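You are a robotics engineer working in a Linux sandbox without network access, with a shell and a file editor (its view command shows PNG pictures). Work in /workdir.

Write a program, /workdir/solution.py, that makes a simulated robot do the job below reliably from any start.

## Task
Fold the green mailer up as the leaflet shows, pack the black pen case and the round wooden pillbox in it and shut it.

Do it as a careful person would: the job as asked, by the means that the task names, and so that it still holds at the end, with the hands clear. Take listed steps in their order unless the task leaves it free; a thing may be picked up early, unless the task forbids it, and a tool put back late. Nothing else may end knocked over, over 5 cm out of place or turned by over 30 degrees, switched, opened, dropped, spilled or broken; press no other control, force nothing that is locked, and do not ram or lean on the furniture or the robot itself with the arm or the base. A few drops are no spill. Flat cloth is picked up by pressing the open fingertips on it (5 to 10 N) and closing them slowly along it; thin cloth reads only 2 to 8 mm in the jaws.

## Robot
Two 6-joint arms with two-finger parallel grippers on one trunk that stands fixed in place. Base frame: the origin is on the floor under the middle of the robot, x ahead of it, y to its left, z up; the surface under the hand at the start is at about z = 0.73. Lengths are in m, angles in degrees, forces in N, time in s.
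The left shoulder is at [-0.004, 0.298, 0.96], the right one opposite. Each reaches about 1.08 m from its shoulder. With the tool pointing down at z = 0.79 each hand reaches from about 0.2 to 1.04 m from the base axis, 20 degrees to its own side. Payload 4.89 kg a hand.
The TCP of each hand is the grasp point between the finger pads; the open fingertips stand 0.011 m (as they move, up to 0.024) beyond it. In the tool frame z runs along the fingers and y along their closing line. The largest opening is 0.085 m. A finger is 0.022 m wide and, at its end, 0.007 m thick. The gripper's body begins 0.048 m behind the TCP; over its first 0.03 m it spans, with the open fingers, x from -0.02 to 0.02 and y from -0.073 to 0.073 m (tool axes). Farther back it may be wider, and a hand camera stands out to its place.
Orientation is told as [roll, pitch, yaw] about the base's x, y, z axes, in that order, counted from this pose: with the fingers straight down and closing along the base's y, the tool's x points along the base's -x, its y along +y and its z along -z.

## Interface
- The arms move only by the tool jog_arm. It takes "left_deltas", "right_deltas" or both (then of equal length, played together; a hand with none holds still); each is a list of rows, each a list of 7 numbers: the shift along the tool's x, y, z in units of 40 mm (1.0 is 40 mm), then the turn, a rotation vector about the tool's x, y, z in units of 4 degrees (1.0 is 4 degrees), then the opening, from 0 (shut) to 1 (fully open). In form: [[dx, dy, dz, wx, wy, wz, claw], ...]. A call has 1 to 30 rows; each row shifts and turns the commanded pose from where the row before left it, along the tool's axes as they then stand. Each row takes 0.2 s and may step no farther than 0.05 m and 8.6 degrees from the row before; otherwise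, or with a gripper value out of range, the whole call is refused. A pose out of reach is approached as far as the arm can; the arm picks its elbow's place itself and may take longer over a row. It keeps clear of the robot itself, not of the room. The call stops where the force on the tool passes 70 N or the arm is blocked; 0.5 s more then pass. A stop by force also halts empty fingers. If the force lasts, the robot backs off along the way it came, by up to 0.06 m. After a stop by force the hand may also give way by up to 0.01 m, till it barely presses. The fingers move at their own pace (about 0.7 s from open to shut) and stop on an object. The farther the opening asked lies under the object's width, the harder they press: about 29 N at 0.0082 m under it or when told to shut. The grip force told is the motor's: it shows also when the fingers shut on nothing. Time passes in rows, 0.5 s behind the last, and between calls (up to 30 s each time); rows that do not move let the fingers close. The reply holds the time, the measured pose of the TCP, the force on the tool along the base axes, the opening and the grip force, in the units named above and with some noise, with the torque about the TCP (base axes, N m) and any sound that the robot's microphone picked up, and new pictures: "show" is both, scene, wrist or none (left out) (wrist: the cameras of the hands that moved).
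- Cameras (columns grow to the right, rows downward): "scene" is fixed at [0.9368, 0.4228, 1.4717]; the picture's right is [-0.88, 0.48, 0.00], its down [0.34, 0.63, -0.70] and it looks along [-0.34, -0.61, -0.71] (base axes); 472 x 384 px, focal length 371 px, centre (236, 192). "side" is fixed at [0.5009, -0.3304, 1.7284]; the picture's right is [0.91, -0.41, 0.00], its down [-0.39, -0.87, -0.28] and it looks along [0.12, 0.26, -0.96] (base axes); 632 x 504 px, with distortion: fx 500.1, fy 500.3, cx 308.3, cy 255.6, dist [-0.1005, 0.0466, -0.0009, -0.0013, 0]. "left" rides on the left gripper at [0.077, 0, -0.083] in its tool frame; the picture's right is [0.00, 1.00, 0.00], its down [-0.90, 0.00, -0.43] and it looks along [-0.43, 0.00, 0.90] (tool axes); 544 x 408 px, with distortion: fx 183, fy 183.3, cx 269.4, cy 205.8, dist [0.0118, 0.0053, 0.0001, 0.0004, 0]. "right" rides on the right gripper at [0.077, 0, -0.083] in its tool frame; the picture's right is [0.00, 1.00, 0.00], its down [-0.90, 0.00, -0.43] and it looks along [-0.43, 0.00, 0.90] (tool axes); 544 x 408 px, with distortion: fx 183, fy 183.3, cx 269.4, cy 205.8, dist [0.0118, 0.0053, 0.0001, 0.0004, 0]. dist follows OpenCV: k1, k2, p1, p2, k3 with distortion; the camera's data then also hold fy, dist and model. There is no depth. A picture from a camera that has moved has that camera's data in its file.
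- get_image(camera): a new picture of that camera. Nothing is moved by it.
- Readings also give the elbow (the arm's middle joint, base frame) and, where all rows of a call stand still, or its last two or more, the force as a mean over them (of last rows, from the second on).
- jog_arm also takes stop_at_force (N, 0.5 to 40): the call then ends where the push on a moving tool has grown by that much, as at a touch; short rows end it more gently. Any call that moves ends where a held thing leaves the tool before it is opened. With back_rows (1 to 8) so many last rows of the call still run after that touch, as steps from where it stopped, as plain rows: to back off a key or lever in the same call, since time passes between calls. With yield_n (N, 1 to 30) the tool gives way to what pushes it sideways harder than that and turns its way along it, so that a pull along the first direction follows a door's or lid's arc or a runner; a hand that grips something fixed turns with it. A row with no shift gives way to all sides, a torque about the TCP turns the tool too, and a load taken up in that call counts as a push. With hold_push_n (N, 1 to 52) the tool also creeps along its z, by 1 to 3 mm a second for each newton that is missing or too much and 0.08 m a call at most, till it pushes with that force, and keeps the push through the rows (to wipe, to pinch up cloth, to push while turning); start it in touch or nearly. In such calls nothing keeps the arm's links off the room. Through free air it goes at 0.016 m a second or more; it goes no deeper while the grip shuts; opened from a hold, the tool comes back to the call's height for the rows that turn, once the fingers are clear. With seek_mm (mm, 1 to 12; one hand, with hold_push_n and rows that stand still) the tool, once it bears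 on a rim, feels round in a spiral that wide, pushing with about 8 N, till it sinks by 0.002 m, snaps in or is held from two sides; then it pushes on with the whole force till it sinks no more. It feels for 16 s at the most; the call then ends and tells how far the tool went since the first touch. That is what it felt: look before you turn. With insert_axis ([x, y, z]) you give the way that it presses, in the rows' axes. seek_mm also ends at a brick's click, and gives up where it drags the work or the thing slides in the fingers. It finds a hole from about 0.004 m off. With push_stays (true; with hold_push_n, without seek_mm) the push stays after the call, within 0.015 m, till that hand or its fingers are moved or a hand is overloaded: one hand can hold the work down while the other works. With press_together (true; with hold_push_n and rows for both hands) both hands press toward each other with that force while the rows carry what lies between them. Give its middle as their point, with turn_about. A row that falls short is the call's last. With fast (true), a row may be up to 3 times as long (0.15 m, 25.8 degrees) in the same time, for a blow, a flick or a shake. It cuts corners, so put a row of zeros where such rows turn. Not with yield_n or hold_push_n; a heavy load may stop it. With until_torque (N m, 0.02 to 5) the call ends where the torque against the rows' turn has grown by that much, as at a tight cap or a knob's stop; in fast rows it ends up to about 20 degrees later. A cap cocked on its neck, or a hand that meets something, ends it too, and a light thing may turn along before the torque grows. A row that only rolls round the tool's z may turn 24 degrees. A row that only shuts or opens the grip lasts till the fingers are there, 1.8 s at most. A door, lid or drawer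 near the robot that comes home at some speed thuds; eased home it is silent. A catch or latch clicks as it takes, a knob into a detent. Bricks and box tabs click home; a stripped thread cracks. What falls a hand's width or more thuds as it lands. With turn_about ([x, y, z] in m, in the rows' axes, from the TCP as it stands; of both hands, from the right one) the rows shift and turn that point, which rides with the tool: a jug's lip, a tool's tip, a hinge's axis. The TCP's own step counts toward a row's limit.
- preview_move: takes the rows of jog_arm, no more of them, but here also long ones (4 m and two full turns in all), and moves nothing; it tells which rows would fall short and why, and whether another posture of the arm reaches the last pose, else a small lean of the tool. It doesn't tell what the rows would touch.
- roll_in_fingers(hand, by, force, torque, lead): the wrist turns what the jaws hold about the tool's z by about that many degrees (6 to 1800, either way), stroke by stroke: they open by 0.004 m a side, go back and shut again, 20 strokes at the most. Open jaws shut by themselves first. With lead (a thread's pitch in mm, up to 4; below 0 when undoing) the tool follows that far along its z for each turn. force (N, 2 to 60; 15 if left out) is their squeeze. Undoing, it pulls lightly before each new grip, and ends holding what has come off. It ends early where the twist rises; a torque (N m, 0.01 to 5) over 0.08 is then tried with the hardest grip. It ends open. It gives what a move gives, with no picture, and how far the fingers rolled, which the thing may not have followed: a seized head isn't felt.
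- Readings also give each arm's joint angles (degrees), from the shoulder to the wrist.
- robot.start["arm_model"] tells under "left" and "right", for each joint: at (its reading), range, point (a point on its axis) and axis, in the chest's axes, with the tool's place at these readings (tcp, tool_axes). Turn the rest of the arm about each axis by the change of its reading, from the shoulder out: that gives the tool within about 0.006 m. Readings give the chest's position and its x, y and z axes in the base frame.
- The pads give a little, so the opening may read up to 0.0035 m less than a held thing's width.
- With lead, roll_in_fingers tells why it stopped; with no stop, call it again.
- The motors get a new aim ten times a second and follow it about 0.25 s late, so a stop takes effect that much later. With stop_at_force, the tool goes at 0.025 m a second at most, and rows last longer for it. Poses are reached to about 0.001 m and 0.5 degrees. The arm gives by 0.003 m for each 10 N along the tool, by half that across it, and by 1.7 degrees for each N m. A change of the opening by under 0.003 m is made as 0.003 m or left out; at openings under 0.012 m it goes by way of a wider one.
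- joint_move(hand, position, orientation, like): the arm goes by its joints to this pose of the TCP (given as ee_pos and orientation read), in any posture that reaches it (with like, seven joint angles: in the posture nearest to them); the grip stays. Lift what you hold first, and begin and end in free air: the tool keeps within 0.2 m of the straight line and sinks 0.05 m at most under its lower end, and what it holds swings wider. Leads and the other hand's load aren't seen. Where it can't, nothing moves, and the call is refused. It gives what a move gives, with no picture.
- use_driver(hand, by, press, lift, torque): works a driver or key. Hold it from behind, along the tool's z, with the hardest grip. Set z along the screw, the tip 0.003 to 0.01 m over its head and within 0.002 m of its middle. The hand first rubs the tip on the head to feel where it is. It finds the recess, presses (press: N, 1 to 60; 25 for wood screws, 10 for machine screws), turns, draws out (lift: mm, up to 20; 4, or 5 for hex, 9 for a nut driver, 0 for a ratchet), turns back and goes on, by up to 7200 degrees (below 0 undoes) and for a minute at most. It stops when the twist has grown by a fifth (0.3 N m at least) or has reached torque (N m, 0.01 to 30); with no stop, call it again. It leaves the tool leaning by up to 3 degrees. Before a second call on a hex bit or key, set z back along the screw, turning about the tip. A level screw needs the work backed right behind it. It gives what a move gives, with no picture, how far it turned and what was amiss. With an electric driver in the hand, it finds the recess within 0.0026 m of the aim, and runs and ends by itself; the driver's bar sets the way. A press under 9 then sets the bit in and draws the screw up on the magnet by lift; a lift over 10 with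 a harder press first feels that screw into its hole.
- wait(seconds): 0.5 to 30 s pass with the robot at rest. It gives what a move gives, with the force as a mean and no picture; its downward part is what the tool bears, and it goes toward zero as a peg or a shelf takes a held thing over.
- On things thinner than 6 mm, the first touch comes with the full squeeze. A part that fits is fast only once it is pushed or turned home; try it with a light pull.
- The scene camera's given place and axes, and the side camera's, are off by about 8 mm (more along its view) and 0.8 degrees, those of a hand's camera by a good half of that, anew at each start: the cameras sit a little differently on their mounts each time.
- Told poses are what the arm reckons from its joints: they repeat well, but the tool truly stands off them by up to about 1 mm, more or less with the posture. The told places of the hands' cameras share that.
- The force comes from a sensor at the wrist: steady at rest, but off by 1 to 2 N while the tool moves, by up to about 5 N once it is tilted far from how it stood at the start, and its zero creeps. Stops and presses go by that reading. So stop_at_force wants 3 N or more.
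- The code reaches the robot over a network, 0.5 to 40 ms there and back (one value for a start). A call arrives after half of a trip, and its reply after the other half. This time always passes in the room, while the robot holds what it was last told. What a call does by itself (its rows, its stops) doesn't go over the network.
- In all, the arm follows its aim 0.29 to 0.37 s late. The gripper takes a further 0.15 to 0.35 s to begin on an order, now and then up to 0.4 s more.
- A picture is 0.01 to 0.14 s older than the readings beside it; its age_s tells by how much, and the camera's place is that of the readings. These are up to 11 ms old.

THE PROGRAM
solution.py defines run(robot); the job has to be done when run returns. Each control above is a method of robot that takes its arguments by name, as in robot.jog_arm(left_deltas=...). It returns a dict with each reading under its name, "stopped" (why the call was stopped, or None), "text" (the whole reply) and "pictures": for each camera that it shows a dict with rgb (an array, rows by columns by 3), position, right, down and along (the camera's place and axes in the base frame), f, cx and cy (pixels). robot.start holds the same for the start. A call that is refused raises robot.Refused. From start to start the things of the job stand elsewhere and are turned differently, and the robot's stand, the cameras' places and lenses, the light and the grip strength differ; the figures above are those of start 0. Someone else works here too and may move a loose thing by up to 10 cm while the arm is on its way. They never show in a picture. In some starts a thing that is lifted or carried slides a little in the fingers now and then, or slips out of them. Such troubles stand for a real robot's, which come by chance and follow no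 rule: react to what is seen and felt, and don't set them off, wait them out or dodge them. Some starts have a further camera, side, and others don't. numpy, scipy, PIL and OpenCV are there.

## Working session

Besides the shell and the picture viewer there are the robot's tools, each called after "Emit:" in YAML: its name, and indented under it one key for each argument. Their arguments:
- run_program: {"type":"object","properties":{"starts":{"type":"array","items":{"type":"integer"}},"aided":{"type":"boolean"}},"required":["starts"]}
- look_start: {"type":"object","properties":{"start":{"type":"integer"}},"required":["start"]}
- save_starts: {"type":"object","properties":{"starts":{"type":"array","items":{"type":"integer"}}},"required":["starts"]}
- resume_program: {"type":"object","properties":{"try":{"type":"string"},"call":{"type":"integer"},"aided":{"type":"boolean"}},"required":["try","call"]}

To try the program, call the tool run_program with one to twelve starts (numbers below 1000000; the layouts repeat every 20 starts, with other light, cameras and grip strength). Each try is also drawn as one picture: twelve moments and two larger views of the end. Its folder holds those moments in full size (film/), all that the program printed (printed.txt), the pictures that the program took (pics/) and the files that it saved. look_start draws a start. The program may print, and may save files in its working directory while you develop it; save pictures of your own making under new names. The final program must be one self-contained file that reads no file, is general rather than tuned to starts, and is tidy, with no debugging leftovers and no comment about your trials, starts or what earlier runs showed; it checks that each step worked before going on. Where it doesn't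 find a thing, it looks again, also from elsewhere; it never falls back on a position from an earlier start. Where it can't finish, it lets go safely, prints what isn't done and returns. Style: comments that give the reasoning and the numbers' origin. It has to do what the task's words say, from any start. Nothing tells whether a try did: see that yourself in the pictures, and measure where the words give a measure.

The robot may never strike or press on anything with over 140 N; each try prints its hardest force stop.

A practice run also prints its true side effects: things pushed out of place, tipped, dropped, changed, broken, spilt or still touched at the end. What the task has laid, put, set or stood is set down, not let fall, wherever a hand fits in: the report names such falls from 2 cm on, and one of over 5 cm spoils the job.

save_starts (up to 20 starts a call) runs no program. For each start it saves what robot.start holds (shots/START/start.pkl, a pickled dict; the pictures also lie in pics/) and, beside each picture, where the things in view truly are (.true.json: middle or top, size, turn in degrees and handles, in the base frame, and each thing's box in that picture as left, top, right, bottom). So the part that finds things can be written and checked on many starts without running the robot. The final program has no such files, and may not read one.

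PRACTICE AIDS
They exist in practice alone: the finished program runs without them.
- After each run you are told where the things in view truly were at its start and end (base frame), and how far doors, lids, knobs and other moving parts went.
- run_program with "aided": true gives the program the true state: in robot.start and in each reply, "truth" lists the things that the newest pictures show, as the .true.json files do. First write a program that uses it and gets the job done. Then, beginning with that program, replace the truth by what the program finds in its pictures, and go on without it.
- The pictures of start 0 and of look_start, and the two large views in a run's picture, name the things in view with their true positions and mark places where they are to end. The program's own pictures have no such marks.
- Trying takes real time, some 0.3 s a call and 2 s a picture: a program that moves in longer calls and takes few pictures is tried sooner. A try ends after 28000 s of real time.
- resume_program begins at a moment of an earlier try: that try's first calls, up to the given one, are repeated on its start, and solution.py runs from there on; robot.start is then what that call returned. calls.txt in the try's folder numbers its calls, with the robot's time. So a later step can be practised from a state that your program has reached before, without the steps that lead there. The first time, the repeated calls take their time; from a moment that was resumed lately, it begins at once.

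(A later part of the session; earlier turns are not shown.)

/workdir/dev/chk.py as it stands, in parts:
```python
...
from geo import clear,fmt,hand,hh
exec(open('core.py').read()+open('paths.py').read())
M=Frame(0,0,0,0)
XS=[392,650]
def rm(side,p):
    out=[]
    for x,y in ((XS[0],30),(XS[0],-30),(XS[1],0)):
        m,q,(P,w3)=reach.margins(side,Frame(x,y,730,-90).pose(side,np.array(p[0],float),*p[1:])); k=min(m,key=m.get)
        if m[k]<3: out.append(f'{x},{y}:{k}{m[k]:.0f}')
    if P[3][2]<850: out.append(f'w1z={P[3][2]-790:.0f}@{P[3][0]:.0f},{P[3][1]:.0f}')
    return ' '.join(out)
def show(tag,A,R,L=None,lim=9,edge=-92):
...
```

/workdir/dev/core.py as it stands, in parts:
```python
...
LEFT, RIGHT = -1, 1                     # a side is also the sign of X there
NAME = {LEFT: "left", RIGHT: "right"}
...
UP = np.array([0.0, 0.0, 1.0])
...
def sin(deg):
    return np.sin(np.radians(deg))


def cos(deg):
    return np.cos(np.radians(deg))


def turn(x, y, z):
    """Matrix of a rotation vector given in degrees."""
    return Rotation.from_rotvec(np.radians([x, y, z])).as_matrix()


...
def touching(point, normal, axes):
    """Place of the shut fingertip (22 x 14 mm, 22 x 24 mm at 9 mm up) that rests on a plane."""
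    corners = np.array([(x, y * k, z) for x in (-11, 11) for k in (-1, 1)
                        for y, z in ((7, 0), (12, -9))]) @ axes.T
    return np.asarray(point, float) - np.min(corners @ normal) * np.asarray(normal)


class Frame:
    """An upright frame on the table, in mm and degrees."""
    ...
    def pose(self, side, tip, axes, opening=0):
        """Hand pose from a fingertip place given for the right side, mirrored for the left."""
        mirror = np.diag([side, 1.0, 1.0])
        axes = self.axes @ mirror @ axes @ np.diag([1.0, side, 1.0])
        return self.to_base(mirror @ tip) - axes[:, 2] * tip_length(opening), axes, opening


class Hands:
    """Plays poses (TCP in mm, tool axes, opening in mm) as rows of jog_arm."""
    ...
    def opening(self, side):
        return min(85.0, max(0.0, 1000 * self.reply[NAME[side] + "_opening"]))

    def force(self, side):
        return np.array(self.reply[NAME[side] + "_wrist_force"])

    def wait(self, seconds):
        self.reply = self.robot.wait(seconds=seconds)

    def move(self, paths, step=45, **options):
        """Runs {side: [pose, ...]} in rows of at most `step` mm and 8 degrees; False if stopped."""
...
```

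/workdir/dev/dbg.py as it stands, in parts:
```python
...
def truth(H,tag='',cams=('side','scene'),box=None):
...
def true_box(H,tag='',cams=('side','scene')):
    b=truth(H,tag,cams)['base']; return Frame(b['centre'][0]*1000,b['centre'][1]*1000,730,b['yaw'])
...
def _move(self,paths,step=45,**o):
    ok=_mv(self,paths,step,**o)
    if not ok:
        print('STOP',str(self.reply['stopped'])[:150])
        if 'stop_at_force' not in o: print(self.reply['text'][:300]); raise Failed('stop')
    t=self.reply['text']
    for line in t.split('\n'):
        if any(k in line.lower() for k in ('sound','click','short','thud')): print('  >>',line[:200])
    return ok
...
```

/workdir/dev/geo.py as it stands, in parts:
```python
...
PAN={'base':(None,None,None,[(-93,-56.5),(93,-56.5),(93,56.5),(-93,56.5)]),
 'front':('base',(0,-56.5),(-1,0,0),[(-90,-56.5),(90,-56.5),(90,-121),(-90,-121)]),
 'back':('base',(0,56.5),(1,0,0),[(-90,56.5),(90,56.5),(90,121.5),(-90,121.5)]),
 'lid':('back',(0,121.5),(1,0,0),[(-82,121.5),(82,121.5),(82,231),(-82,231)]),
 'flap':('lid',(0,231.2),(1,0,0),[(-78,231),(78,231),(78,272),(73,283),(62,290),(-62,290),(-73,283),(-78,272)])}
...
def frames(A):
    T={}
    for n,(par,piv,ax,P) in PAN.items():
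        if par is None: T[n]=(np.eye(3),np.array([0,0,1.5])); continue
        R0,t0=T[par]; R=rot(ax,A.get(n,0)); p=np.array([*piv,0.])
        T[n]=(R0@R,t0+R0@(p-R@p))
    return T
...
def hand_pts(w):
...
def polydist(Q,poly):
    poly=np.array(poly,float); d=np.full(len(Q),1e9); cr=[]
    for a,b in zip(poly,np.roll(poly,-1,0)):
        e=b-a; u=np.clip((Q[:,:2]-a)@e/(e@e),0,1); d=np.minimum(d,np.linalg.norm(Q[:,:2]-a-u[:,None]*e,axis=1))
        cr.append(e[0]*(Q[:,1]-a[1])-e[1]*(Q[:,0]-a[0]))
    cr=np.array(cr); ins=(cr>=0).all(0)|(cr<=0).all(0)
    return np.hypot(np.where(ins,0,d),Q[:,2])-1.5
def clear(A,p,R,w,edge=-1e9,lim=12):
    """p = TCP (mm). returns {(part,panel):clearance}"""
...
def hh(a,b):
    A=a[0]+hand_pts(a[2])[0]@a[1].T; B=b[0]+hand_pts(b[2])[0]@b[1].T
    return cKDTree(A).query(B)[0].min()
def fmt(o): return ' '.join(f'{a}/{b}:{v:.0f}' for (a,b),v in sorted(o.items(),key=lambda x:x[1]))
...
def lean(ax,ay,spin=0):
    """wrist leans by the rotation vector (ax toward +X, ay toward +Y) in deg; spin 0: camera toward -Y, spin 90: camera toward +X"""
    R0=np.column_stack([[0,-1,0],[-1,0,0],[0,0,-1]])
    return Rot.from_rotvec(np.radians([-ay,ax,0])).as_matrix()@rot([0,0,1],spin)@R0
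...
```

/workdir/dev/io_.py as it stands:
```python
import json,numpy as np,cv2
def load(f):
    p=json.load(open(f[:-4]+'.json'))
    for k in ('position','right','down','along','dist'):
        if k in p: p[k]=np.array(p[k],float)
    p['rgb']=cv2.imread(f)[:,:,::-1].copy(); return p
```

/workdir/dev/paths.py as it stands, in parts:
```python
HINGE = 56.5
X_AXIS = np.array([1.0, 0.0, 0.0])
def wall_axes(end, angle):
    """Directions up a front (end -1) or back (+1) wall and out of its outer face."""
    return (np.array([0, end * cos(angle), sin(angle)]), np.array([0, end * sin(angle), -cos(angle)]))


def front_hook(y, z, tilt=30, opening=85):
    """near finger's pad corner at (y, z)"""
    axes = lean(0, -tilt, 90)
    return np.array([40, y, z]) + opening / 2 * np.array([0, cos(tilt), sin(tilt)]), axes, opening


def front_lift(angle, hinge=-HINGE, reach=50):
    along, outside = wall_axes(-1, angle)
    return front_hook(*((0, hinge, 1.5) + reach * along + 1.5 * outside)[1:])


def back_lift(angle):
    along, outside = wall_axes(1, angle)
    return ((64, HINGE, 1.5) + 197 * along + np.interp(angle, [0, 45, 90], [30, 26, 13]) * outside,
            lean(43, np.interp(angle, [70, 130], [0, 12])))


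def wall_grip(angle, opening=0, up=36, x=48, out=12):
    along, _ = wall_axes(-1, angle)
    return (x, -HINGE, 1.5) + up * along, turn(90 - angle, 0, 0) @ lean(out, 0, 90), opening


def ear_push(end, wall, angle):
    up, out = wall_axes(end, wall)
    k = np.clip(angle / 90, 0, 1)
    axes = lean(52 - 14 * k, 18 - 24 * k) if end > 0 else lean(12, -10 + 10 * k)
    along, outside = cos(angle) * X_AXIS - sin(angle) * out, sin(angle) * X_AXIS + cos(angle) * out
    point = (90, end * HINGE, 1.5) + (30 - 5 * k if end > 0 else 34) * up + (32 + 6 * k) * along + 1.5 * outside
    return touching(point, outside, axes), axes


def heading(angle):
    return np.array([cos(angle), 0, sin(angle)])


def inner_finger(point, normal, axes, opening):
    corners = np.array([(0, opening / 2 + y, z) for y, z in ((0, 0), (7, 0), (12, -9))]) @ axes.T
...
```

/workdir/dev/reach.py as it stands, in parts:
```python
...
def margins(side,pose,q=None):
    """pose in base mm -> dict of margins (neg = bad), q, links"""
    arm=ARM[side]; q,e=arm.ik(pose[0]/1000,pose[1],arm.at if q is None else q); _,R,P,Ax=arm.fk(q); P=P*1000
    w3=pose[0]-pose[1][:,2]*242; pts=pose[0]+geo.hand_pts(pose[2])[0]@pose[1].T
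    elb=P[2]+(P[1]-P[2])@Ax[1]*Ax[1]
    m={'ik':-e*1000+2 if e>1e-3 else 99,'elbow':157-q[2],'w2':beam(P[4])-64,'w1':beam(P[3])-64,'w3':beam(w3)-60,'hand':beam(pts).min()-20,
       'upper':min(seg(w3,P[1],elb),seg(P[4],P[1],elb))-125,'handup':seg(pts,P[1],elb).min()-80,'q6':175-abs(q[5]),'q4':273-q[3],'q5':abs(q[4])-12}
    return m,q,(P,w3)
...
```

```bash
cd /workdir/dev
cat > s3.py <<'E'
exec(open('chk.py').read())
import geo
XS[:]=[392,650]
for a in (60,80,88):
  for L in (((40,104,6),lean(22,18,90)),((45,104,6),lean(25,12,90)),((45,104,6),lean(25,20,60))):
    Rm=turn(a,0,0); piv=np.array([0,56.5,1.5])
    def tr(h): return (Rm@(h[0]-piv)+piv,Rm@h[1],h[2])
    l=M.pose(-1,np.array(L[0],float),L[1]); r=M.pose(1,*front_lift(a,HINGE,163))
    print(a,fmt({k:v for k,v in clear({'back':a},*tr(l),edge=1e9,lim=25).items() if k[1] not in ('back','lid','bearL','wingL')}),'| R',fmt(clear({'back':a},*tr(r),edge=1e9)),round(hh(l,r)),rm(1,front_lift(a,HINGE,163)),rm(-1,L))
def front_press(angle,opening=14):
    along,outside=wall_axes(-1,angle); axes=turn(-min(angle-90,33),0,0)@lean(0,0,90)
    return (40,-HINGE,1.5)+46*along+1.5*outside+opening/2*np.array([0,cos(33),-sin(33)]),axes,opening
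L=((185,0,3),lean(15,0,90),70)
for a in (123,135,148): show(f'fp{a}',{'front':a,'back':34},front_press(a),L,lim=15)
def lid_push(angle,r,back):
    along,outside=wall_axes(1,angle); axes=lean(0,back)
    if r>230: return (0,HINGE+12.5,1.5-22)+r*along,axes
    return touching((0,HINGE,1.5)+r*along+1.5*outside,outside,axes),axes
for a,r,b in ((20,233,0),(40,233,0),(70,233,0),(92,233,0),(102,208,6),(112,205,15),(122,170,22),(128,110,22),(134,60,18),(148,52,5)):
    show(f'lp{a}',{'front':87,'back':max(a,34)},lid_push(a,r,b),L,lim=15)
E
python s3.py
```

```text
60  | R tip1/front:-0 106  
60  | R tip1/front:-0 104  
60  | R tip1/front:-0 111  
80  | R tip1/front:-0 88  
80 coup/outL:18 coup/base:19 coup/front:24 | R tip1/front:-0 94  
80 cam/inL:24 cam/topL:25 | R tip1/front:-0 110  
88 coup/base:16 coup/outL:17 coup/front:19 coup/fearL:22 | R tip1/front:-0 83  
88 coup/outL:6 coup/base:6 coup/front:11 coup/fearL:17 | R tip1/front:-0 94  
88 cam/inL:13 cam/topL:13 cam/outL:16 coup/base:24 coup/front:24 | R tip1/front:-0 99  
fp123 tip=[ 40. -27.  37.] tip1/front:-0 tip-1/front:11 []  || L: tip1/topL:9 tip-1/topL:9 hh=138 []
fp135 tip=[ 40. -19.  31.] tip1/front:-0 tip-1/front:7 []  || L: tip1/topL:9 tip-1/topL:9 hh=138 []
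fp148 tip=[ 40. -12.  23.] tip1/front:-0 tip-1/front:4 tip-1/base:13 []  || L: tip1/topL:9 tip-1/topL:9 hh=138 []
lp20 tip=[  0. 288.  59.]  [650,0:ik-362]  || L: tip1/topL:9 tip-1/topL:9 hh=217 []
lp40 tip=[  0. 247. 129.] tip1/flap:-0 tip-1/flap:-0 [650,0:ik-225]  || L: tip1/topL:9 tip-1/topL:9 hh=205 []
lp70 tip=[  0. 149. 198.] tip1/flap:-0 tip-1/flap:-0 []  || L: tip1/topL:9 tip-1/topL:9 hh=194 []
lp92 tip=[  0.  61. 212.] tip1/flap:-1 tip-1/flap:-1 []  || L: tip1/topL:9 tip-1/topL:9 hh=164 []
lp102 tip=[  0.  25. 207.] tip1/flap:-0 tip-1/flap:-0 []  || L: tip1/topL:9 tip-1/topL:9 hh=160 []
lp112 tip=[  0. -11. 195.] tip1/flap:0 tip-1/flap:0 []  || L: tip1/topL:9 tip-1/topL:9 box/wingL:15 hh=152 []
lp122 tip=[  0. -27. 150.] tip1/flap:-0 tip-1/flap:-0 tip1/lid:3 tip-1/lid:3 []  || L: tip1/topL:9 tip-1/topL:9 box/wingL:15 hh=124 []
lp128 tip=[ 0. -6. 92.] tip1/lid:-0 tip-1/lid:-0 []  || L: tip1/topL:9 tip-1/topL:9 hh=106 []
lp134 tip=[ 0. 20. 49.] tip1/lid:0 tip-1/lid:0 tip1/back:3 tip-1/back:3 []  || L: tip1/topL:9 tip-1/topL:9 hh=97 []
lp148 tip=[ 0. 16. 35.] tip1/back:0 tip-1/back:0 tip1/lid:2 tip-1/lid:2 []  || L: tip1/topL:9 tip-1/topL:9 hh=93 []
```

```bash
cd /workdir/dev; cat > s5.py <<'E'
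exec(open('chk.py').read())
import geo,itertools,sys
from scipy.spatial import cKDTree
def fast_clear(A,p,R,w,skip):
    pts,lab=geo.hand_pts(w); W=p+pts@R.T; o={}
    for n,(Rn,tn) in geo.frames(A).items():
        if n not in ('back','lid','flap','wingR','bearR','front','fearR','outR','base'): continue
        d=geo.polydist((W-tn)@Rn,geo.PAN[n][3])
        if n==skip: d=d[~np.char.startswith(lab,'tip')]+6
        o[n]=d.min()
    o['table']=W[:,2].min()-3
    far=W[:,0]>235
    if far.any(): o['item']=W[far,2].min()-24
    return o
def ear(angle,wall,axes,h,rho):
    up,out=wall_axes(1,wall)
    along, outside = cos(angle) * X_AXIS - sin(angle) * out, sin(angle) * X_AXIS + cos(angle) * out
    return touching((90,HINGE,1.5)+h*up+rho*along+1.5*outside,outside,axes),axes
Lh=M.pose(-1,*[np.array(x,float) if i==0 else x for i,x in enumerate(wall_grip(87,x=60))])
for phi,Bs in ((-25,(80,92)),(0,(80,100)),(30,(84,95)),(60,(84,92)),(90,(80,92)),(130,(72,90)),(165,(70,88))):
    res=[]
    for out,back,spin in itertools.product((0,15,30,40,50,58),(-35,-25,-12,0,12),(0,25,45,70,90)):
        if phi<=30 and out<30 or phi>=130 and out>40: continue
        h=22 if phi<100 else 28
        P=ear(phi,87,lean(out,back,spin),h,38); hp=M.pose(1,*P)
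        o={}
        for B in Bs:
            for k,v in fast_clear({'front':87,'back':B,'bearR':phi if phi>0 else -12*(phi==0)},*hp,'bearR').items():
                if k in('outR','base','table') : v+=4
                if k=='back': v+=8
                o[k]=min(o.get(k,99),v)
        k=min(o,key=o.get)
        if o[k]>2: res.append((round(min(o[k],hh(hp,Lh)-10)),out,back,spin,k,P))
    res.sort(key=lambda r:-r[0]); print(phi,[r[:5]+(rm(1,r[5]),) if rm(1,r[5]) else r[:5] for r in res[:9]])
E
sed -i 's/^XS=.*/XS=[500,650]/' chk.py; time python s5.py
```

```text
-25 [(15, 40, 12, 0, 'wingR'), (15, 50, 12, 0, 'table'), (15, 58, 0, 0, 'bearR'), (15, 58, 12, 0, 'table'), (15, 58, 12, 25, 'table'), (12, 50, 12, 25, 'wingR'), (10, 30, 12, 90, 'wingR'), (10, 40, 12, 70, 'wingR'), (9, 30, 12, 0, 'wingR')]
0 [(15, 40, 12, 70, 'item'), (13, 40, 0, 90, 'wingR'), (12, 40, 0, 70, 'wingR'), (10, 50, 0, 0, 'item'), (10, 50, 0, 25, 'item'), (9, 30, -25, 45, 'wingR'), (9, 40, 12, 45, 'wingR'), (9, 50, 12, 45, 'item'), (8, 30, 12, 70, 'wingR')]
30 [(17, 40, 0, 45, 'outR'), (16, 30, -25, 90, 'bearR'), (16, 40, -12, 25, 'wingR'), (15, 40, -25, 0, 'wingR'), (14, 30, -35, 0, 'bearR'), (14, 30, -35, 25, 'bearR'), (14, 30, -35, 90, 'item'), (14, 40, 0, 90, 'item'), (13, 30, -25, 25, 'wingR')]
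60 [(19, 40, -12, 0, 'outR'), (19, 50, -12, 0, 'outR'), (19, 58, 0, 0, 'wingR'), (18, 30, -25, 0, 'outR'), (18, 30, -25, 25, 'outR'), (18, 30, -25, 70, 'item'), (18, 30, -12, 0, 'wingR'), (18, 40, -12, 25, 'wingR'), (18, 50, 0, 25, 'outR')]
90 [(20, 15, -25, 0, 'outR'), (20, 15, -25, 25, 'bearR'), (19, 15, -35, 0, 'outR'), (19, 30, -25, 0, 'outR'), (19, 50, -12, 0, 'outR'), (18, 30, -25, 25, 'outR'), (18, 40, -25, 0, 'outR'), (18, 58, -12, 0, 'table'), (18, 58, 12, 25, 'table')]
130 [(27, 0, -25, 0, 'bearR'), (26, 15, -25, 0, 'wingR'), (25, 0, -35, 0, 'front'), (25, 15, -25, 25, 'wingR'), (24, 0, -25, 25, 'front'), (24, 15, -35, 0, 'base'), (24, 30, -25, 0, 'wingR'), (23, 30, -35, 0, 'fearR'), (23, 30, -25, 25, 'wingR')]
165 [(18, 0, -35, 0, 'back'), (18, 0, -25, 0, 'lid'), (16, 0, -35, 25, 'back'), (15, 0, -25, 25, 'lid'), (15, 15, -25, 0, 'wingR'), (14, 0, -25, 45, 'wingR'), (14, 15, -35, 0, 'fearR'), (14, 15, -25, 25, 'lid'), (12, 30, -25, 25, 'fearR')]
real	0m12.603s
user	0m12.587s
sys	0m0.055s
```

```bash
cd /workdir/dev; python - <<'E'
s=open('paths.py').read()
a=s.index('def back_lift'); b=s.index('def wall_grip')
s=s[:a]+'''def lid_push(angle, reach, back):
    along, outside = wall_axes(1, angle)
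    axes = lean(0, back)
    if reach is None:
        return (0, HINGE + 12.5, -20.5) + 233 * along, axes
    return touching((0, HINGE, 1.5) + reach * along + 1.5 * outside, outside, axes), axes


def front_press(angle, opening=14):
    along, outside = wall_axes(-1, angle)
    tip = (40, -HINGE, 1.5) + 46 * along + 1.5 * outside + opening / 2 * np.array([0, cos(33), -sin(33)])
    return tip, turn(-33, 0, 0) @ lean(0, 0, 90), opening


'''+s[b:]
a=s.index('def ear_push'); b=s.index('def heading')
s=s[:a]+'''def ear_push(end, wall, angle):
    up, out = wall_axes(end, wall)
    at = lambda *values: np.interp(angle, [-25, 0, 30, 60, 90, 130, 165], values)
    if end > 0:
        axes = lean(at(52, 52, 48, 42, 28, 10, 3), at(8, 0, -10, -18, -25, -27, -28))
    else:
        axes = lean(12, at(-10, -10, -7, -3, 0, 0, 0))
    along, outside = cos(angle) * X_AXIS - sin(angle) * out, sin(angle) * X_AXIS + cos(angle) * out
    height = at(22, 22, 22, 22, 24, 28, 28) if end > 0 else 34
    point = (90, end * HINGE, 1.5) + height * up + at(34, 34, 36, 38, 38, 38, 38) * along + 1.5 * outside
    return touching(point, outside, axes), axes


'''+s[b:]
open('paths.py','w').write(s)
s=open('dbg.py').read()
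s+='''
import json
def ckpt(H,box,tag):
    with open('ckpt.txt','a') as f: f.write(json.dumps([tag,H.reply['time_s'],[*box.origin.tolist(),box.yaw],{s:[a[0].tolist(),a[1].tolist(),float(a[2])] for s,a in H.aim.items()}])+'\\n')
def restore(H):
    tag,t,b,aims=RESUME
    H.aim={int(s):(np.array(a[0]),np.array(a[1]),a[2]) for s,a in aims.items()}
    return Frame(*b)
def go(H,box,side,*poses,**kw): return H.move({side:[box.pose(side,np.array(p[0],float),*p[1:]) for p in poses]},**kw)
def up(pose,dz,w=None): return (pose[0]+dz*UP,pose[1],(pose[2] if len(pose)>2 else 0) if w is None else w)
def back_off(pose,d,w=None): return (pose[0]-d*pose[1][:,2],pose[1],(pose[2] if len(pose)>2 else 0) if w is None else w)
def press(H,box,side,x,y,axes,high=110,depth=12,w=0):
    p=touching((x,y,3),UP,axes)
    go(H,box,side,((x,y,high),axes,w),(p+(0,0,6),axes,w)); f=H.force(side)[2]
    go(H,box,side,(p-(0,0,depth),axes,w),step=6); print('press',side,round(H.force(side)[2]-f,1))
def lift_off(H,box,side,high=110):
    p,axes,w=H.aim[side]; p=p.copy(); p[2]=box.origin[2]+high+20
    H.move({side:[(H.aim[side][0]+(0,0,16),axes,w),(p,axes,w)]})
def rng(a,b,d): return np.linspace(a,b,int(round(abs(b-a)/d))+1)
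def take_wall(H,box,side,angle,**k):
    g=wall_grip(angle,36,**k); c=wall_grip(angle,0,**k)
    go(H,box,side,back_off(g,70),g,c,c,c); print('grip',H.opening(side),H.reply[NAME[side]+'_grip_force'],H.force(side)@box.axes)
def leave_wall(H,box,side,angle,**k):
    g=wall_grip(angle,30,**k); go(H,box,side,g,g,g,back_off(g,70))
def run(robot):
    H=Hands(robot)
    try: main(H)
    except Failed as e: print('failed',e)
'''
open('dbg.py','w').write(s)
E
cat > b.sh <<'E'
#!/bin/bash
# R=020 T=tag ./b.sh files...  embeds that checkpoint and tells the call to resume from
cd /workdir/dev; cat "$@" > ../solution.py
if [ -n "$R" ]; then python - <<P
import glob,json
d=glob.glob('/workdir/runs/$R*')[0]
c=[json.loads(l) for f in glob.glob(d+'/**/ckpt.txt',recursive=True) for l in open(f)]
c=[x for x in c if x[0]=='$T'][-1]
open('/workdir/solution.py','a').write('\nRESUME='+repr(c)+'\n')
print(d,[l.strip() for l in open(d+'/calls.txt') if abs(float(l.split()[1])-c[1])<0.3])
P
fi
python -c "import ast;ast.parse(open('../solution.py').read())" && echo built
E
cat > x4.py <<'E'
ALL=('side','scene','left','right')
def drag(H,goal):
    box=true_box(H); A=lean(15,0)
    for k in range(3):
        P=touching((125,10,3),UP,A)
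        H.move({s:[box.pose(s,P+(0,0,40),A),box.pose(s,P+(0,0,4),A),box.pose(s,P-(0,0,6),A)] for s in NAME})
        d=goal.origin-box.origin; g=Frame(*(goal.origin+d/np.linalg.norm(d)*3),-90)
        H.move({s:[g.pose(s,P-(0,0,6),A)] for s in NAME},step=12)
        H.move({s:[g.pose(s,P+(0,0,6),A),g.pose(s,P+(0,0,60),A)] for s in NAME})
        box=true_box(H,'drag')
        if np.linalg.norm(box.origin-goal.origin)<3.5: break
    return box
def prebend(H,box):
    press(H,box,LEFT,45,102,lean(25,20,60),high=60)
    go(H,box,RIGHT,front_hook(-138,45,15),front_hook(-130,0,25),front_hook(-112,-28),*[front_lift(x,HINGE,163) for x in rng(0,84,8.4)])
    truth(H,'prebend',box=box); H.wait(4)
    go(H,box,RIGHT,*[front_lift(x,HINGE,163) for x in rng(75,27,8)])
    truth(H,'prebent',box=box)
    lift_off(H,box,LEFT,90)
    go(H,box,RIGHT,*[front_lift(x,HINGE,163) for x in rng(20,0,5)],front_hook(-112,-28))
    truth(H,'rocked',box=box)
    press(H,box,LEFT,45,8,lean(28,0),high=100)
    return true_box(H,'held')
def front(H,box):
    go(H,box,RIGHT,*[front_lift(x) for x in rng(0,60,12)]); truth(H,'front 60',box=box)
    G=lambda a,w=0: wall_grip(a,w,x=40,out=0,up=42)
    go(H,box,RIGHT,*[(G(60)[0]+(w/2-1.5)*np.array([0,cos(30),sin(30)])*(w>0),G(60)[1],w) for w in (70,50,30,12,0,0)])
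    print(H.opening(RIGHT))
    go(H,box,LEFT,((55,8,30),lean(28,0)),((110,0,60),lean(22,0,30)))
    press(H,box,LEFT,185,0,lean(15,0,90),high=50,w=70)
    go(H,box,RIGHT,*[G(a) for a in rng(67,123,8)],*[front_press(123)]*2,*[front_press(a) for a in rng(129,149,5)]); truth(H,'front 148',box=box); H.wait(12)
    truth(H,'front 148',box=box,cams=('right','side'))
    go(H,box,RIGHT,*[front_press(a) for a in rng(141,123,9)],G(115,16),G(107,20),G(99,24),G(91,28),G(86,30),up(G(86,30),60)); truth(H,'front rest',box=box)
LID=[(a,None,0) for a in rng(22,92,7)]+[(102,208,6),(112,205,15),(122,170,22),(128,110,22),(134,60,18),(141,54,11),(148,52,5)]
def back(H,box):
    p,a=lid_push(*LID[0])
    go(H,box,RIGHT,((30,0,190),lean(0,0,60)),((0,p[1],190),a),(p,a)); truth(H,'behind flap',box=box)
    go(H,box,RIGHT,*[lid_push(*x) for x in LID[1:11]]); truth(H,'back 92',box=box,cams=ALL)
    go(H,box,RIGHT,*[lid_push(*x) for x in LID[11:]],step=25); truth(H,'back 148',box=box,cams=ALL); H.wait(12)
    go(H,box,RIGHT,*[lid_push(*x) for x in LID[-2:7:-1]],step=25)
    go(H,box,RIGHT,up(lid_push(*LID[8]),60)); truth(H,'back rest',box=box,cams=ALL)
    go(H,box,RIGHT,((150,-20,270),lean(15,0)))
    lift_off(H,box,LEFT,120)
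    return true_box(H,'walls',ALL)
def ears(H,box,side,fr,bk):
    for end,wall in ((1,bk),(-1,fr)):
        s=ear_push(end,wall,-25)
        way=[((150,-50,110),s[1]),up(s,70)] if end<0 else [((220,10,110),s[1]),back_off((s[0]+(25,0,0),s[1]),50),(s[0]+(25,0,0),s[1])]
        go(H,box,side,*way,*[ear_push(end,wall,a) for a in rng(-25,168,12)]); truth(H,'ear max',cams=(NAME[side],'side'),box=box); H.wait(2)
        go(H,box,side,*[ear_push(end,wall,a) for a in rng(150,70,16)],back_off(ear_push(end,wall,70),70))
        truth(H,'ear rest',cams=(NAME[side],'side'),box=box)
def main(H):
    box=drag(H,Frame(537,30,730,-90)); ckpt(H,box,'drag')
    box=prebend(H,box); ckpt(H,box,'prebend')
    front(H,box); ckpt(H,box,'front')
    box=back(H,box); ckpt(H,box,'back')
    take_wall(H,box,LEFT,87,x=58)
    box=Frame(box.origin[0]+30,*box.origin[1:],box.yaw)
    go(H,box,LEFT,wall_grip(87,x=58),step=15); truth(H,'moved',box=box); ckpt(H,box,'moved')
    ears(H,box,RIGHT,87,87)
    go(H,box,RIGHT,((130,-50,130),lean(12,-6,90)))
    take_wall(H,box,RIGHT,87,x=58); leave_wall(H,box,LEFT,87,x=58)
    ears(H,box,LEFT,87,87)
    truth(H,'ears',box=box,cams=ALL); ckpt(H,box,'ears')
E
./b.sh core.py paths.py dbg.py x4.py
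```

```text
built
```

Emit:
run_program:
  starts: [17]
  aided: true

```text
start 17: the program ran to its end; ended at 67 s after 46 calls; force stops 0; side effects: order box left inner is still touched; picture: runs/020_start17/film.png
truly, at the start (base frame, m): green mailer middle [0.522, -0.023, 0.731], turned -88.0 degrees; black pen case middle [0.785, -0.282, 0.739], turned 151.0 degrees; green mailer inside top [0.526, -0.023, 0.733], turned -88.0 degrees; round wooden pillbox middle [0.658, -0.239, 0.74], turned 148.0 degrees; green mailer left outer wall middle [0.519, 0.103, 0.731], turned to -0.0 degrees (shut 90.0, open 0.0); green mailer left back ear middle [0.606, 0.095, 0.731], turned to 0.0 degrees (shut 90.0, open 0.0); green mailer left wall top middle [0.518, 0.139, 0.731], turned to 0.0 degrees (shut 90.0, open 0.0); green mailer back wall middle [0.611, -0.02, 0.731], turned to -0.0 degrees (shut 90.0, open 0.0); green mailer left inner wall middle [0.517, 0.174, 0.731], turned to 0.0 degrees (shut 90.0, open 0.0); green mailer left front ear middle [0.431, 0.09, 0.731], turned to -0.0 degrees (shut 90.0, open 0.0); green mailer left lid wing middle [0.696, 0.088, 0.731], turned to 0.0 degrees (shut 90.0, open 0.0); green mailer front wall middle [0.433, -0.025, 0.731], turned to -0.0 degrees (shut 90.0, open 0.0); green mailer lid middle [0.698, -0.018, 0.731], turned to -0.0 degrees (shut 90.0, open 0.0); green mailer right back ear middle [0.613, -0.135, 0.731], turned to 0.0 degrees (shut 90.0, open 0.0); green mailer right outer wall middle [0.525, -0.149, 0.731], turned to -0.0 degrees (shut 90.0, open 0.0); green mailer right inner wall middle [0.527, -0.22, 0.731], turned to 0.0 degrees (shut 90.0, open 0.0)
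truly, at the end (base frame, m): green mailer middle [0.557, 0.031, 0.732], turned -88.0 degrees; black pen case middle [0.785, -0.282, 0.739], turned 151.0 degrees; green mailer inside top [0.561, 0.031, 0.733], turned -88.0 degrees; round wooden pillbox middle [0.658, -0.239, 0.74], turned 148.0 degrees; green mailer left inner wall middle [0.55, 0.228, 0.731], turned to 0.3 degrees (shut 90.0, open 0.0); green mailer left wall top middle [0.551, 0.193, 0.731], turned to -0.2 degrees (shut 90.0, open 0.0); green mailer left outer wall middle [0.552, 0.157, 0.732], turned to 0.0 degrees (shut 90.0, open 0.0); green mailer left front ear middle [0.493, 0.144, 0.762], turned to -1.0 degrees (shut 90.0, open 0.0); green mailer tuck flap middle [0.775, 0.038, 0.854], turned to -0.0 degrees (shut 90.0, open 0.0); green mailer left back ear middle [0.634, 0.148, 0.75], turned to 0.1 degrees (shut 90.0, open 0.0); knurled brass nut middle [0.59, 0.395, 0.745], turned -90.0 degrees; green mailer left lid wing middle [0.705, 0.142, 0.804], turned to 0.2 degrees (shut 90.0, open 0.0); green mailer lid middle [0.709, 0.036, 0.804], turned to 0.0 degrees (shut 90.0, open 0.0); steel bush middle [0.645, 0.395, 0.744], turned -90.0 degrees; green mailer front wall middle [0.497, 0.029, 0.764], turned to 84.5 degrees (shut 90.0, open 0.0); green mailer back wall middle [0.639, 0.033, 0.751], turned to 37.1 degrees (shut 90.0, open 0.0)
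truly, parts that move: green mailer left outer wall turns from 90 (shut) to 0 (open) degrees: -0 at the start, -0.3 to 0.8 on the way, 0 at the end; green mailer left back ear turns from 90 (shut) to 0 (open) degrees: 0 at the start, 0 to 0.1 on the way, 0.1 at the end; green mailer left wall top turns from 90 (shut) to 0 (open) degrees: 0 at the start, -0.2 to 0.1 on the way, -0.2 at the end; green mailer back wall turns from 90 (shut) to 0 (open) degrees: -0 at the start, -0 to 81.5 on the way, 37.1 at the end; green mailer left inner wall turns from 90 (shut) to 0 (open) degrees: 0 at the start, 0 to 0.3 on the way, 0.3 at the end; green mailer left front ear turns from 90 (shut) to 0 (open) degrees: -0 at the start, -11.9 to -0 on the way, -1 at the end; green mailer left lid wing turns from 90 (shut) to 0 (open) degrees: 0 at the start, 0 to 0.2 on the way, 0.2 at the end; green mailer front wall turns from 90 (shut) to 0 (open) degrees: -0 at the start, -0 to 142.1 on the way, 84.5 at the end
[] t=0 ([0.522, -0.023, 0.731], -88.0, 0)  FL [0. 0. 0.] FR [0. 0. 0.]
[drag] t=6 ([0.537, 0.026, 0.732], -90.0, 0)  FL [ 0.3  0.3 -0.6] FR [-0.5  0.2 -0.1]
[drag] t=9 ([0.538, 0.032, 0.732], -90.0, 0)  FL [-0.9  0.7 -0.3] FR [-0.2  0.   0. ]
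press -1 21.6
[prebend] t=20 ([0.587, 0.031, 0.787], -90.0, 81) B=81 F=5 FL [-0.  -3.6 21.2] FR [-0.3 -2.6  0.7]
[prebent] t=27 ([0.554, 0.031, 0.77], -90.0, 42) B=42 F=1 FL [-0.2 -3.8 21.7] FR [-1.  -0.6  0.5]
[rocked] t=30 ([0.554, 0.031, 0.738], -90.0, 7) B=38 F=31 FL [-0.4 -1.  -0.5] FR [-1.  -0.3  2.9]
press -1 23.4
[held] t=34 ([0.555, 0.031, 0.731], -89.0, 0) B=37 F=12 FL [-7.8  4.1 23.9] FR [-0.9 -0.1  0.1]
[front 60] t=36 ([0.556, 0.031, 0.731], -89.0, 0) B=37 F=58 FL [-2.8 -5.2 23.3] FR [ 0.9 -3.4 -3.2]
3.2
press -1 26.1
[front 148] t=49 ([0.556, 0.031, 0.731], -88.0, 0) B=37 F=140 feL=-4 feR=-4 FL [ 0.9 -2.8 25.1] FR [-1.1 -6.2 10.6]
[front 148] t=61 ([0.557, 0.031, 0.731], -88.0, 0) B=37 F=142 feL=-12 feR=-12 FL [ 1.  -3.  25.4] FR [-1.8 -3.9  7.8]
[front rest] t=64 ([0.557, 0.031, 0.732], -88.0, 0) B=37 F=84 FL [ 0.8 -3.1 25.7] FR [-0.4 -0.4 -0.2]
STOP None
time_s: 67.3
left_ee_pos: [0.5525, 0.2202, 0.7495]
left_orientation: [-0.2, -14.9, -88.8]
left_wrist_force: [-3.2, -1.1, 25.1]
left_ft_torque: [0.07, 0.17, 0.17]
left_opening: 0.0733
left_grip_force: 10.7
left_joint angles: [0.4, 29.7, 0.0, 122.5, 152.3, 75.1, -88.5]
left_elbow: [0.27, 0.412, 1.3289
failed stop
```

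```bash
cd /workdir; sed -i "s/print(self.reply\['text'\]\[:300\])/print([l for l in self.reply['text'].split('\\\\n') if not l.startswith(('left_','chest'))])/" dev/dbg.py; grep -n "raise Failed" dev/dbg.py; cat runs/020_start17/ckpt.txt | cut -c1-120; cd dev; python - <<'E'
exec(open('chk.py').read())
F=Frame(557,31,730,-88)
for p in (((30,0,190),lean(0,0,60)),((0,285,190),lean(0,0)),((0,285,66),lean(0,0))):
    P=F.pose(1,np.array(p[0],float),p[1]); m,q,_=reach.margins(1,P); print(P[0],np.round(q),{k:round(v) for k,v in m.items()})
E
```

```text
28:        if 'stop_at_force' not in o: print([l for l in self.reply['text'].split('\n') if not l.startswith(('left_','chest'))]); raise Failed('stop')
["drag", 9.3, [538.0, 32.0, 730.0, -90.0], {"-1": [[547.0, 164.2677640705437, 818.2033472768414], [[-1.000000000000001, 
["prebend", 34.3, [555.0, 31.0, 730.0, -89.0], {"-1": [[546.0, 88.3690899068337, 745.6684492141853], [[-1.00000000000000
["front", 64.1, [555.0, 31.0, 730.0, -89.0], {"-1": [[551.6968876974701, 220.23517707402993, 739.7604849565481], [[-0.01
[558.0469849    1.01827519 944.21678076] [ 28.  25.  89. 114.  90. -34.] {'ik': 99, 'elbow': 68, 'w2': 438, 'w1': 478, 'w3': 502, 'hand': 386, 'upper': 267, 'handup': 363, 'q6': 141, 'q4': 159, 'q5': 78}
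[841.8263857   40.94635656 944.21678076] [22. 79.  2. 68. 90. 20.] {'ik': -128, 'elbow': 155, 'w2': 613, 'w1': 656, 'w3': 732, 'hand': 609, 'upper': 267, 'handup': 295, 'q6': 155, 'q4': 205, 'q5': 78}
[841.8263857   40.94635656 820.21678076] [22. 73. 20. 93. 90. 20.] {'ik': 99, 'elbow': 137, 'w2': 590, 'w1': 634, 'w3': 680, 'hand': 575, 'upper': 267, 'handup': 329, 'q6': 155, 'q4': 180, 'q5': 78}
```

```bash
cd /workdir/dev; sed -i "s/'elbow':157-q\[2\],/'elbow':157-q[2],'straight':q[2]-15,/" reach.py; python - <<'E'
exec(open('chk.py').read())
for y0 in (30,0,-30):
  F=Frame(650,y0,730,-90); print('y',y0)
  for X,out,back in ((25,25,0),(25,25,-8),(40,35,0),(40,35,-8),(50,40,-5)):
    r=[]
    for a in (28,40,60,80):
      P=F.pose(1,np.array((X,HINGE+12.5+233*cos(a),-20.5+233*sin(a))),lean(out,back)); m,q,_=reach.margins(1,P); r.append(round(q[2]) if m['ik']>0 else round(m['ik']))
    print(X,out,back,r)
E
python - <<'E'
import json,glob
for n in range(20):
    d=json.load(open(f'/workdir/shots/{n}/pics/000_scene.true.json')); T=d if isinstance(d,list) else d.get('things')
    o={}
    for f in glob.glob(f'/workdir/shots/{n}/pics/*.true.json'):
        d=json.load(open(f)); T=d if isinstance(d,list) else d.get('things')
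        for t in T: o[t['name']]=t
    g=lambda k:(o[k]['centre'][:2],o[k]['yaw']) if k in o else None
    print(n,g('green mailer'),g('black pen case'),g('round wooden pillbox'),len(glob.glob(f'/workdir/shots/{n}/pics/*side.png')))
E
```

```text
y 30
25 25 0 [8, 27, 47, 65]
25 25 -8 [34, 43, 58, 74]
40 35 0 [27, 38, 55, 72]
40 35 -8 [42, 50, 65, 80]
50 40 -5 [40, 49, 64, 80]
y 0
25 25 0 [19, 32, 51, 68]
25 25 -8 [38, 46, 61, 77]
40 35 0 [31, 41, 58, 74]
40 35 -8 [45, 53, 67, 82]
50 40 -5 [44, 52, 66, 82]
y -30
25 25 0 [26, 36, 54, 71]
25 25 -8 [42, 50, 64, 79]
40 35 0 [35, 44, 60, 76]
40 35 -8 [48, 55, 69, 84]
50 40 -5 [46, 54, 68, 83]
0 ([0.566, -0.071], -107.0) ([0.668, -0.344], -121.0) ([0.546, -0.381], -49.0) 1
1 ([0.697, -0.063], 176.0) ([0.505, -0.467], -96.0) ([0.667, -0.46], -74.0) 1
2 ([0.699, -0.071], -31.0) ([0.695, -0.374], -97.0) ([0.594, -0.267], -131.0) 1
3 ([0.682, 0.003], -78.0) ([0.892, -0.365], 115.0) ([0.627, -0.365], 109.0) 1
4 ([0.569, -0.199], -63.0) ([0.813, -0.378], 23.0) ([0.555, -0.476], -19.0) 1
5 ([0.612, -0.078], -101.0) ([0.65, -0.495], -54.0) ([0.71, -0.34], -108.0) 1
6 ([0.54, -0.033], -73.0) ([0.713, -0.317], 153.0) ([0.552, -0.315], -179.0) 1
7 ([0.674, -0.064], -65.0) ([0.768, -0.421], 27.0) ([0.585, -0.366], 27.0) 1
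8 ([0.634, 0.042], -90.0) ([0.559, -0.399], -18.0) ([0.591, -0.289], -89.0) 1
9 ([0.7, -0.048], -90.0) ([0.842, -0.389], -108.0) ([0.737, -0.339], -105.0) 1
10 ([0.726, -0.144], 59.0) ([0.769, -0.45], -36.0) ([0.594, -0.505], -62.0) 1
11 ([0.597, -0.074], -65.0) ([0.827, -0.278], 99.0) ([0.58, -0.359], 144.0) 1
12 ([0.686, 0.01], -73.0) ([0.626, -0.337], 101.0) ([0.77, -0.306], 10.0) 1
13 ([0.545, -0.043], -90.0) ([0.693, -0.341], -120.0) ([0.553, -0.364], -63.0) 1
14 ([0.694, -0.112], -3.0) ([0.644, -0.308], 159.0) ([0.567, -0.422], -51.0) 1
15 ([0.665, 0.049], -148.0) ([0.755, -0.333], -87.0) ([0.639, -0.383], 21.0) 1
16 ([0.61, -0.019], -99.0) ([0.714, -0.312], -116.0) ([0.512, -0.319], 32.0) 1
17 ([0.522, -0.023], -88.0) ([0.785, -0.282], 151.0) ([0.658, -0.239], 148.0) 1
18 ([0.74, 0.266], 84.0) ([0.912, -0.005], 162.0) ([0.97, 0.078], -74.0) 1
19 ([0.457, 0.058], -53.0) ([0.642, -0.31], 152.0) ([0.524, -0.277], 8.0) 1
```

```bash
cd /workdir/dev; python - <<'E'
s=open('paths.py').read()
a=s.index('def lid_push'); b=s.index('def front_press')
s=s[:a]+'''def lid_push(angle, reach, back):
    along, outside = wall_axes(1, angle)
    axes = lean(np.interp(angle, [50, 125], [28, 10]), back)
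    x = np.interp(angle, [50, 125], [25, 0])
    if reach is None:
        return (x, HINGE + 12.5, -20.5) + 233 * along, axes
    return touching((x, HINGE, 1.5) + reach * along + 1.5 * outside, outside, axes), axes


'''+s[b:]
open('paths.py','w').write(s)
s=open('x4.py').read()
s=s.replace("*[front_lift(x,HINGE,163) for x in rng(20,0,5)],front_hook(-112,-28))","*[front_hook(-17-105*cos(x),-39+105*sin(x)) for x in rng(46,4,7)])")
s=s.replace("rng(129,149,5)","rng(129,154,5)")
s=s.replace("LID=[(a,None,0) for a in rng(22,92,7)]","LID=[(a,None,np.interp(a,[45,80],[-6,0])) for a in rng(27,92,6.5)]")
s=s.replace("go(H,box,RIGHT,((30,0,190),lean(0,0,60)),((0,p[1],190),a),(p,a))","go(H,box,RIGHT,((170,0,120),lean(20,0,50)),((180,200,p[2]),a),((130,p[1],p[2]),a),(p,a))")
open('x4.py','w').write(s)
E
sed -i 's/^    box=drag(H,Frame(537,30,730,-90)); ckpt(H,box,.drag.)/    box=restore(H)/' x4.py; R=020 T=drag ./b.sh core.py paths.py dbg.py x4.py
```

```text
/workdir/runs/020_start17 ['10 9.3 s jog_arm', '11 9.3 s get_image', '12 9.3 s get_image']
built
```

Emit:
resume_program:
  try: "runs/020_start17"
  call: 12
  aided: true

```text
start 17: the program ran to its end; ended at 97 s after 55 calls; force stops 0; side effects: none; picture: runs/021_start17/film.png
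truly, at the start (base frame, m): green mailer middle [0.522, -0.023, 0.731], turned -88.0 degrees; black pen case middle [0.785, -0.282, 0.739], turned 151.0 degrees; green mailer inside top [0.526, -0.023, 0.733], turned -88.0 degrees; round wooden pillbox middle [0.658, -0.239, 0.74], turned 148.0 degrees; green mailer left outer wall middle [0.519, 0.103, 0.731], turned to -0.0 degrees (shut 90.0, open 0.0); green mailer left back ear middle [0.606, 0.095, 0.731], turned to 0.0 degrees (shut 90.0, open 0.0); green mailer left wall top middle [0.518, 0.139, 0.731], turned to 0.0 degrees (shut 90.0, open 0.0); green mailer back wall middle [0.611, -0.02, 0.731], turned to -0.0 degrees (shut 90.0, open 0.0); green mailer left inner wall middle [0.517, 0.174, 0.731], turned to 0.0 degrees (shut 90.0, open 0.0); green mailer left front ear middle [0.431, 0.09, 0.731], turned to -0.0 degrees (shut 90.0, open 0.0); green mailer left lid wing middle [0.696, 0.088, 0.731], turned to 0.0 degrees (shut 90.0, open 0.0); green mailer front wall middle [0.433, -0.025, 0.731], turned to -0.0 degrees (shut 90.0, open 0.0); green mailer lid middle [0.698, -0.018, 0.731], turned to -0.0 degrees (shut 90.0, open 0.0); green mailer right back ear middle [0.613, -0.135, 0.731], turned to 0.0 degrees (shut 90.0, open 0.0); green mailer right outer wall middle [0.525, -0.149, 0.731], turned to -0.0 degrees (shut 90.0, open 0.0); green mailer right inner wall middle [0.527, -0.22, 0.731], turned to 0.0 degrees (shut 90.0, open 0.0)
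truly, at the end (base frame, m): green mailer middle [0.543, 0.032, 0.732], turned -89.0 degrees; black pen case middle [0.785, -0.282, 0.739], turned 151.0 degrees; green mailer inside top [0.547, 0.032, 0.733], turned -89.0 degrees; round wooden pillbox middle [0.658, -0.239, 0.74], turned 148.0 degrees; green mailer left inner wall middle [0.54, 0.229, 0.732], turned to 0.3 degrees (shut 90.0, open 0.0); green mailer left wall top middle [0.541, 0.194, 0.732], turned to -0.3 degrees (shut 90.0, open 0.0); green mailer left lid wing middle [0.607, 0.139, 0.851], turned to 0.1 degrees (shut 90.0, open 0.0); green mailer left outer wall middle [0.541, 0.158, 0.732], turned to 0.0 degrees (shut 90.0, open 0.0); green mailer left back ear middle [0.604, 0.148, 0.762], turned to -7.8 degrees (shut 90.0, open 0.0); green mailer left front ear middle [0.48, 0.146, 0.762], turned to -7.4 degrees (shut 90.0, open 0.0); green mailer right lid wing middle [0.61, -0.073, 0.851], turned to 0.0 degrees (shut 90.0, open 0.0); green mailer lid middle [0.609, 0.033, 0.851], turned to 1.4 degrees (shut 90.0, open 0.0); knurled brass nut middle [0.59, 0.395, 0.745], turned -90.0 degrees; green mailer tuck flap middle [0.613, 0.033, 0.935], turned to 1.0 degrees (shut 90.0, open 0.0); green mailer back wall middle [0.603, 0.033, 0.764], turned to 85.1 degrees (shut 90.0, open 0.0); green mailer front wall middle [0.485, 0.031, 0.764], turned to 86.1 degrees (shut 90.0, open 0.0)
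truly, parts that move: green mailer left outer wall turns from 90 (shut) to 0 (open) degrees: -0 at the start, -0.8 to 0.7 on the way, 0 at the end; green mailer left back ear turns from 90 (shut) to 0 (open) degrees: 0 at the start, -19.8 to 0.1 on the way, -7.8 at the end; green mailer left wall top turns from 90 (shut) to 0 (open) degrees: 0 at the start, -0.3 to 0.2 on the way, -0.3 at the end; green mailer back wall turns from 90 (shut) to 0 (open) degrees: -0 at the start, -0 to 144.8 on the way, 85.1 at the end; green mailer left inner wall turns from 90 (shut) to 0 (open) degrees: 0 at the start, 0 to 0.4 on the way, 0.3 at the end; green mailer left front ear turns from 90 (shut) to 0 (open) degrees: -0 at the start, -19.2 to -0 on the way, -7.4 at the end; green mailer left lid wing turns from 90 (shut) to 0 (open) degrees: 0 at the start, 0 to 0.1 on the way, 0.1 at the end; green mailer front wall turns from 90 (shut) to 0 (open) degrees: -0 at the start, -0 to 144.9 on the way, 86.1 at the end
press -1 21.2
[prebend] t=19 ([0.587, 0.031, 0.787], -90.0, 81) B=81 F=5 FL [ 0.3 -3.9 20.1] FR [ 0.1 -2.4 -0.5]
[prebent] t=26 ([0.553, 0.031, 0.77], -90.0, 42) B=41 F=1 FL [ 0.1 -3.7 20.5] FR [-0.9 -1.   0.4]
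[rocked] t=29 ([0.542, 0.031, 0.731], -90.0, 0) B=38 F=1 FL [ 0.6 -1.1 -0.2] FR [-0.5 -0.7  0.4]
press -1 21.7
[held] t=34 ([0.542, 0.031, 0.731], -90.0, 0) B=38 F=1 FL [-5.5  1.8 21.4] FR [-1.4  0.4  0. ]
[front 60] t=36 ([0.544, 0.032, 0.731], -89.0, 0) B=38 F=57 FL [-1.2 -2.2 20.8] FR [-1.5 -4.  -2.8]
3.2
press -1 25.4
[front 148] t=48 ([0.544, 0.032, 0.731], -89.0, 0) B=38 F=141 feL=-6 feR=-6 FL [ 1.3 -1.9 24.9] FR [ 0.3 -6.6 16.1]
[front 148] t=60 ([0.544, 0.032, 0.731], -89.0, 0) B=38 F=145 feL=-19 feR=-19 FL [ 1.3 -2.3 25.3] FR [-0.5 -1.5  9.8]
[front rest] t=64 ([0.544, 0.032, 0.732], -89.0, 0) B=38 F=86 feL=-8 feR=-8 FL [ 1.4 -2.1 25.5] FR [-0.5 -0.6 -0.3]
[behind flap] t=69 ([0.544, 0.032, 0.732], -89.0, 0) F=86 feL=-8 FL [ 0.9 -2.4 25.5] FR [-0.4 -0.9 -0.4]
[back 92] t=73 ([0.544, 0.032, 0.733], -89.0, 1) B=88 F=86 feL=-8 flap=2 lid=7 FL [ 1.6 -2.5 25.7] FR [-0.5 -0.2  0.1]
[back 148] t=76 ([0.544, 0.032, 0.731], -89.0, 0) B=141 F=86 beL=-6 beR=-6 feL=-8 flap=1 lid=2 FL [ 1.3 -2.3 25.1] FR [-0.2  4.  14.2]
[back rest] t=94 ([0.543, 0.032, 0.732], -89.0, 0) B=85 F=86 beL=-8 feL=-7 lid=1 FL [ 1.1 -2.2 25.5] FR [-0.8 -0.8 -0.7]
STOP stopped in row 4 (left hand): the held thing left the tool; the commanded pose is now the measured one
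['time_s: 97.2', 'right_ee_pos: [0.5227, -0.1245, 1.0235]', 'right_orientation: [15.0, 0.1, -0.1]', 'right_wrist_force: [-0.7, 0.7, 0.0]', 'right_ft_torque: [-0.09, -0.07, -0.02]', 'right_opening: 0.0', 'right_grip_force: 24.5', 'right_joint angles: [11.7, 4.3, 0.0, 105.4, 112.7, 75.3, 12.2]', 'right_elbow: [0.0898, -0.407, 1.3839]', "left joints allow a turn about the tool's z of: [80.0, -260.0]", 'stopped in row 4 (left hand): the held thing left the tool; the commanded pose is now the measured one']
failed stop
```

```bash
cd /workdir/dev; python - <<'E'
s=open('x4.py').read()
a=s.index('def main(H)')
s=s[:a]
s=s.replace("    lift_off(H,box,LEFT,120)\n","    H.move({LEFT:[(*H.aim[LEFT][:2],85)]}); lift_off(H,box,LEFT,120)\n")
open('x4.py','w').write(s)
E
cat > m.py <<'E'
def main(H):
    H.aim[RIGHT]=(*H.aim[RIGHT][:2],0)
    box=true_box(H,'walls',ALL)
    take_wall(H,box,LEFT,87,x=58)
    box=Frame(box.origin[0]+30,*box.origin[1:],box.yaw)
    go(H,box,LEFT,wall_grip(87,x=58),step=15); truth(H,'moved',box=box); ckpt(H,box,'moved')
    ears(H,box,RIGHT,87,87)
    go(H,box,RIGHT,((130,-50,130),lean(12,-6,90)))
    take_wall(H,box,RIGHT,87,x=58); leave_wall(H,box,LEFT,87,x=58)
    ears(H,box,LEFT,87,87)
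    truth(H,'ears',box=box,cams=ALL); ckpt(H,box,'ears')
E
./b.sh core.py paths.py dbg.py x4.py m.py; tail -3 ../runs/021_start17/calls.txt
```

```text
built
65 94.2 s get_image
66 96.0 s jog_arm
67 97.2 s jog_arm
```

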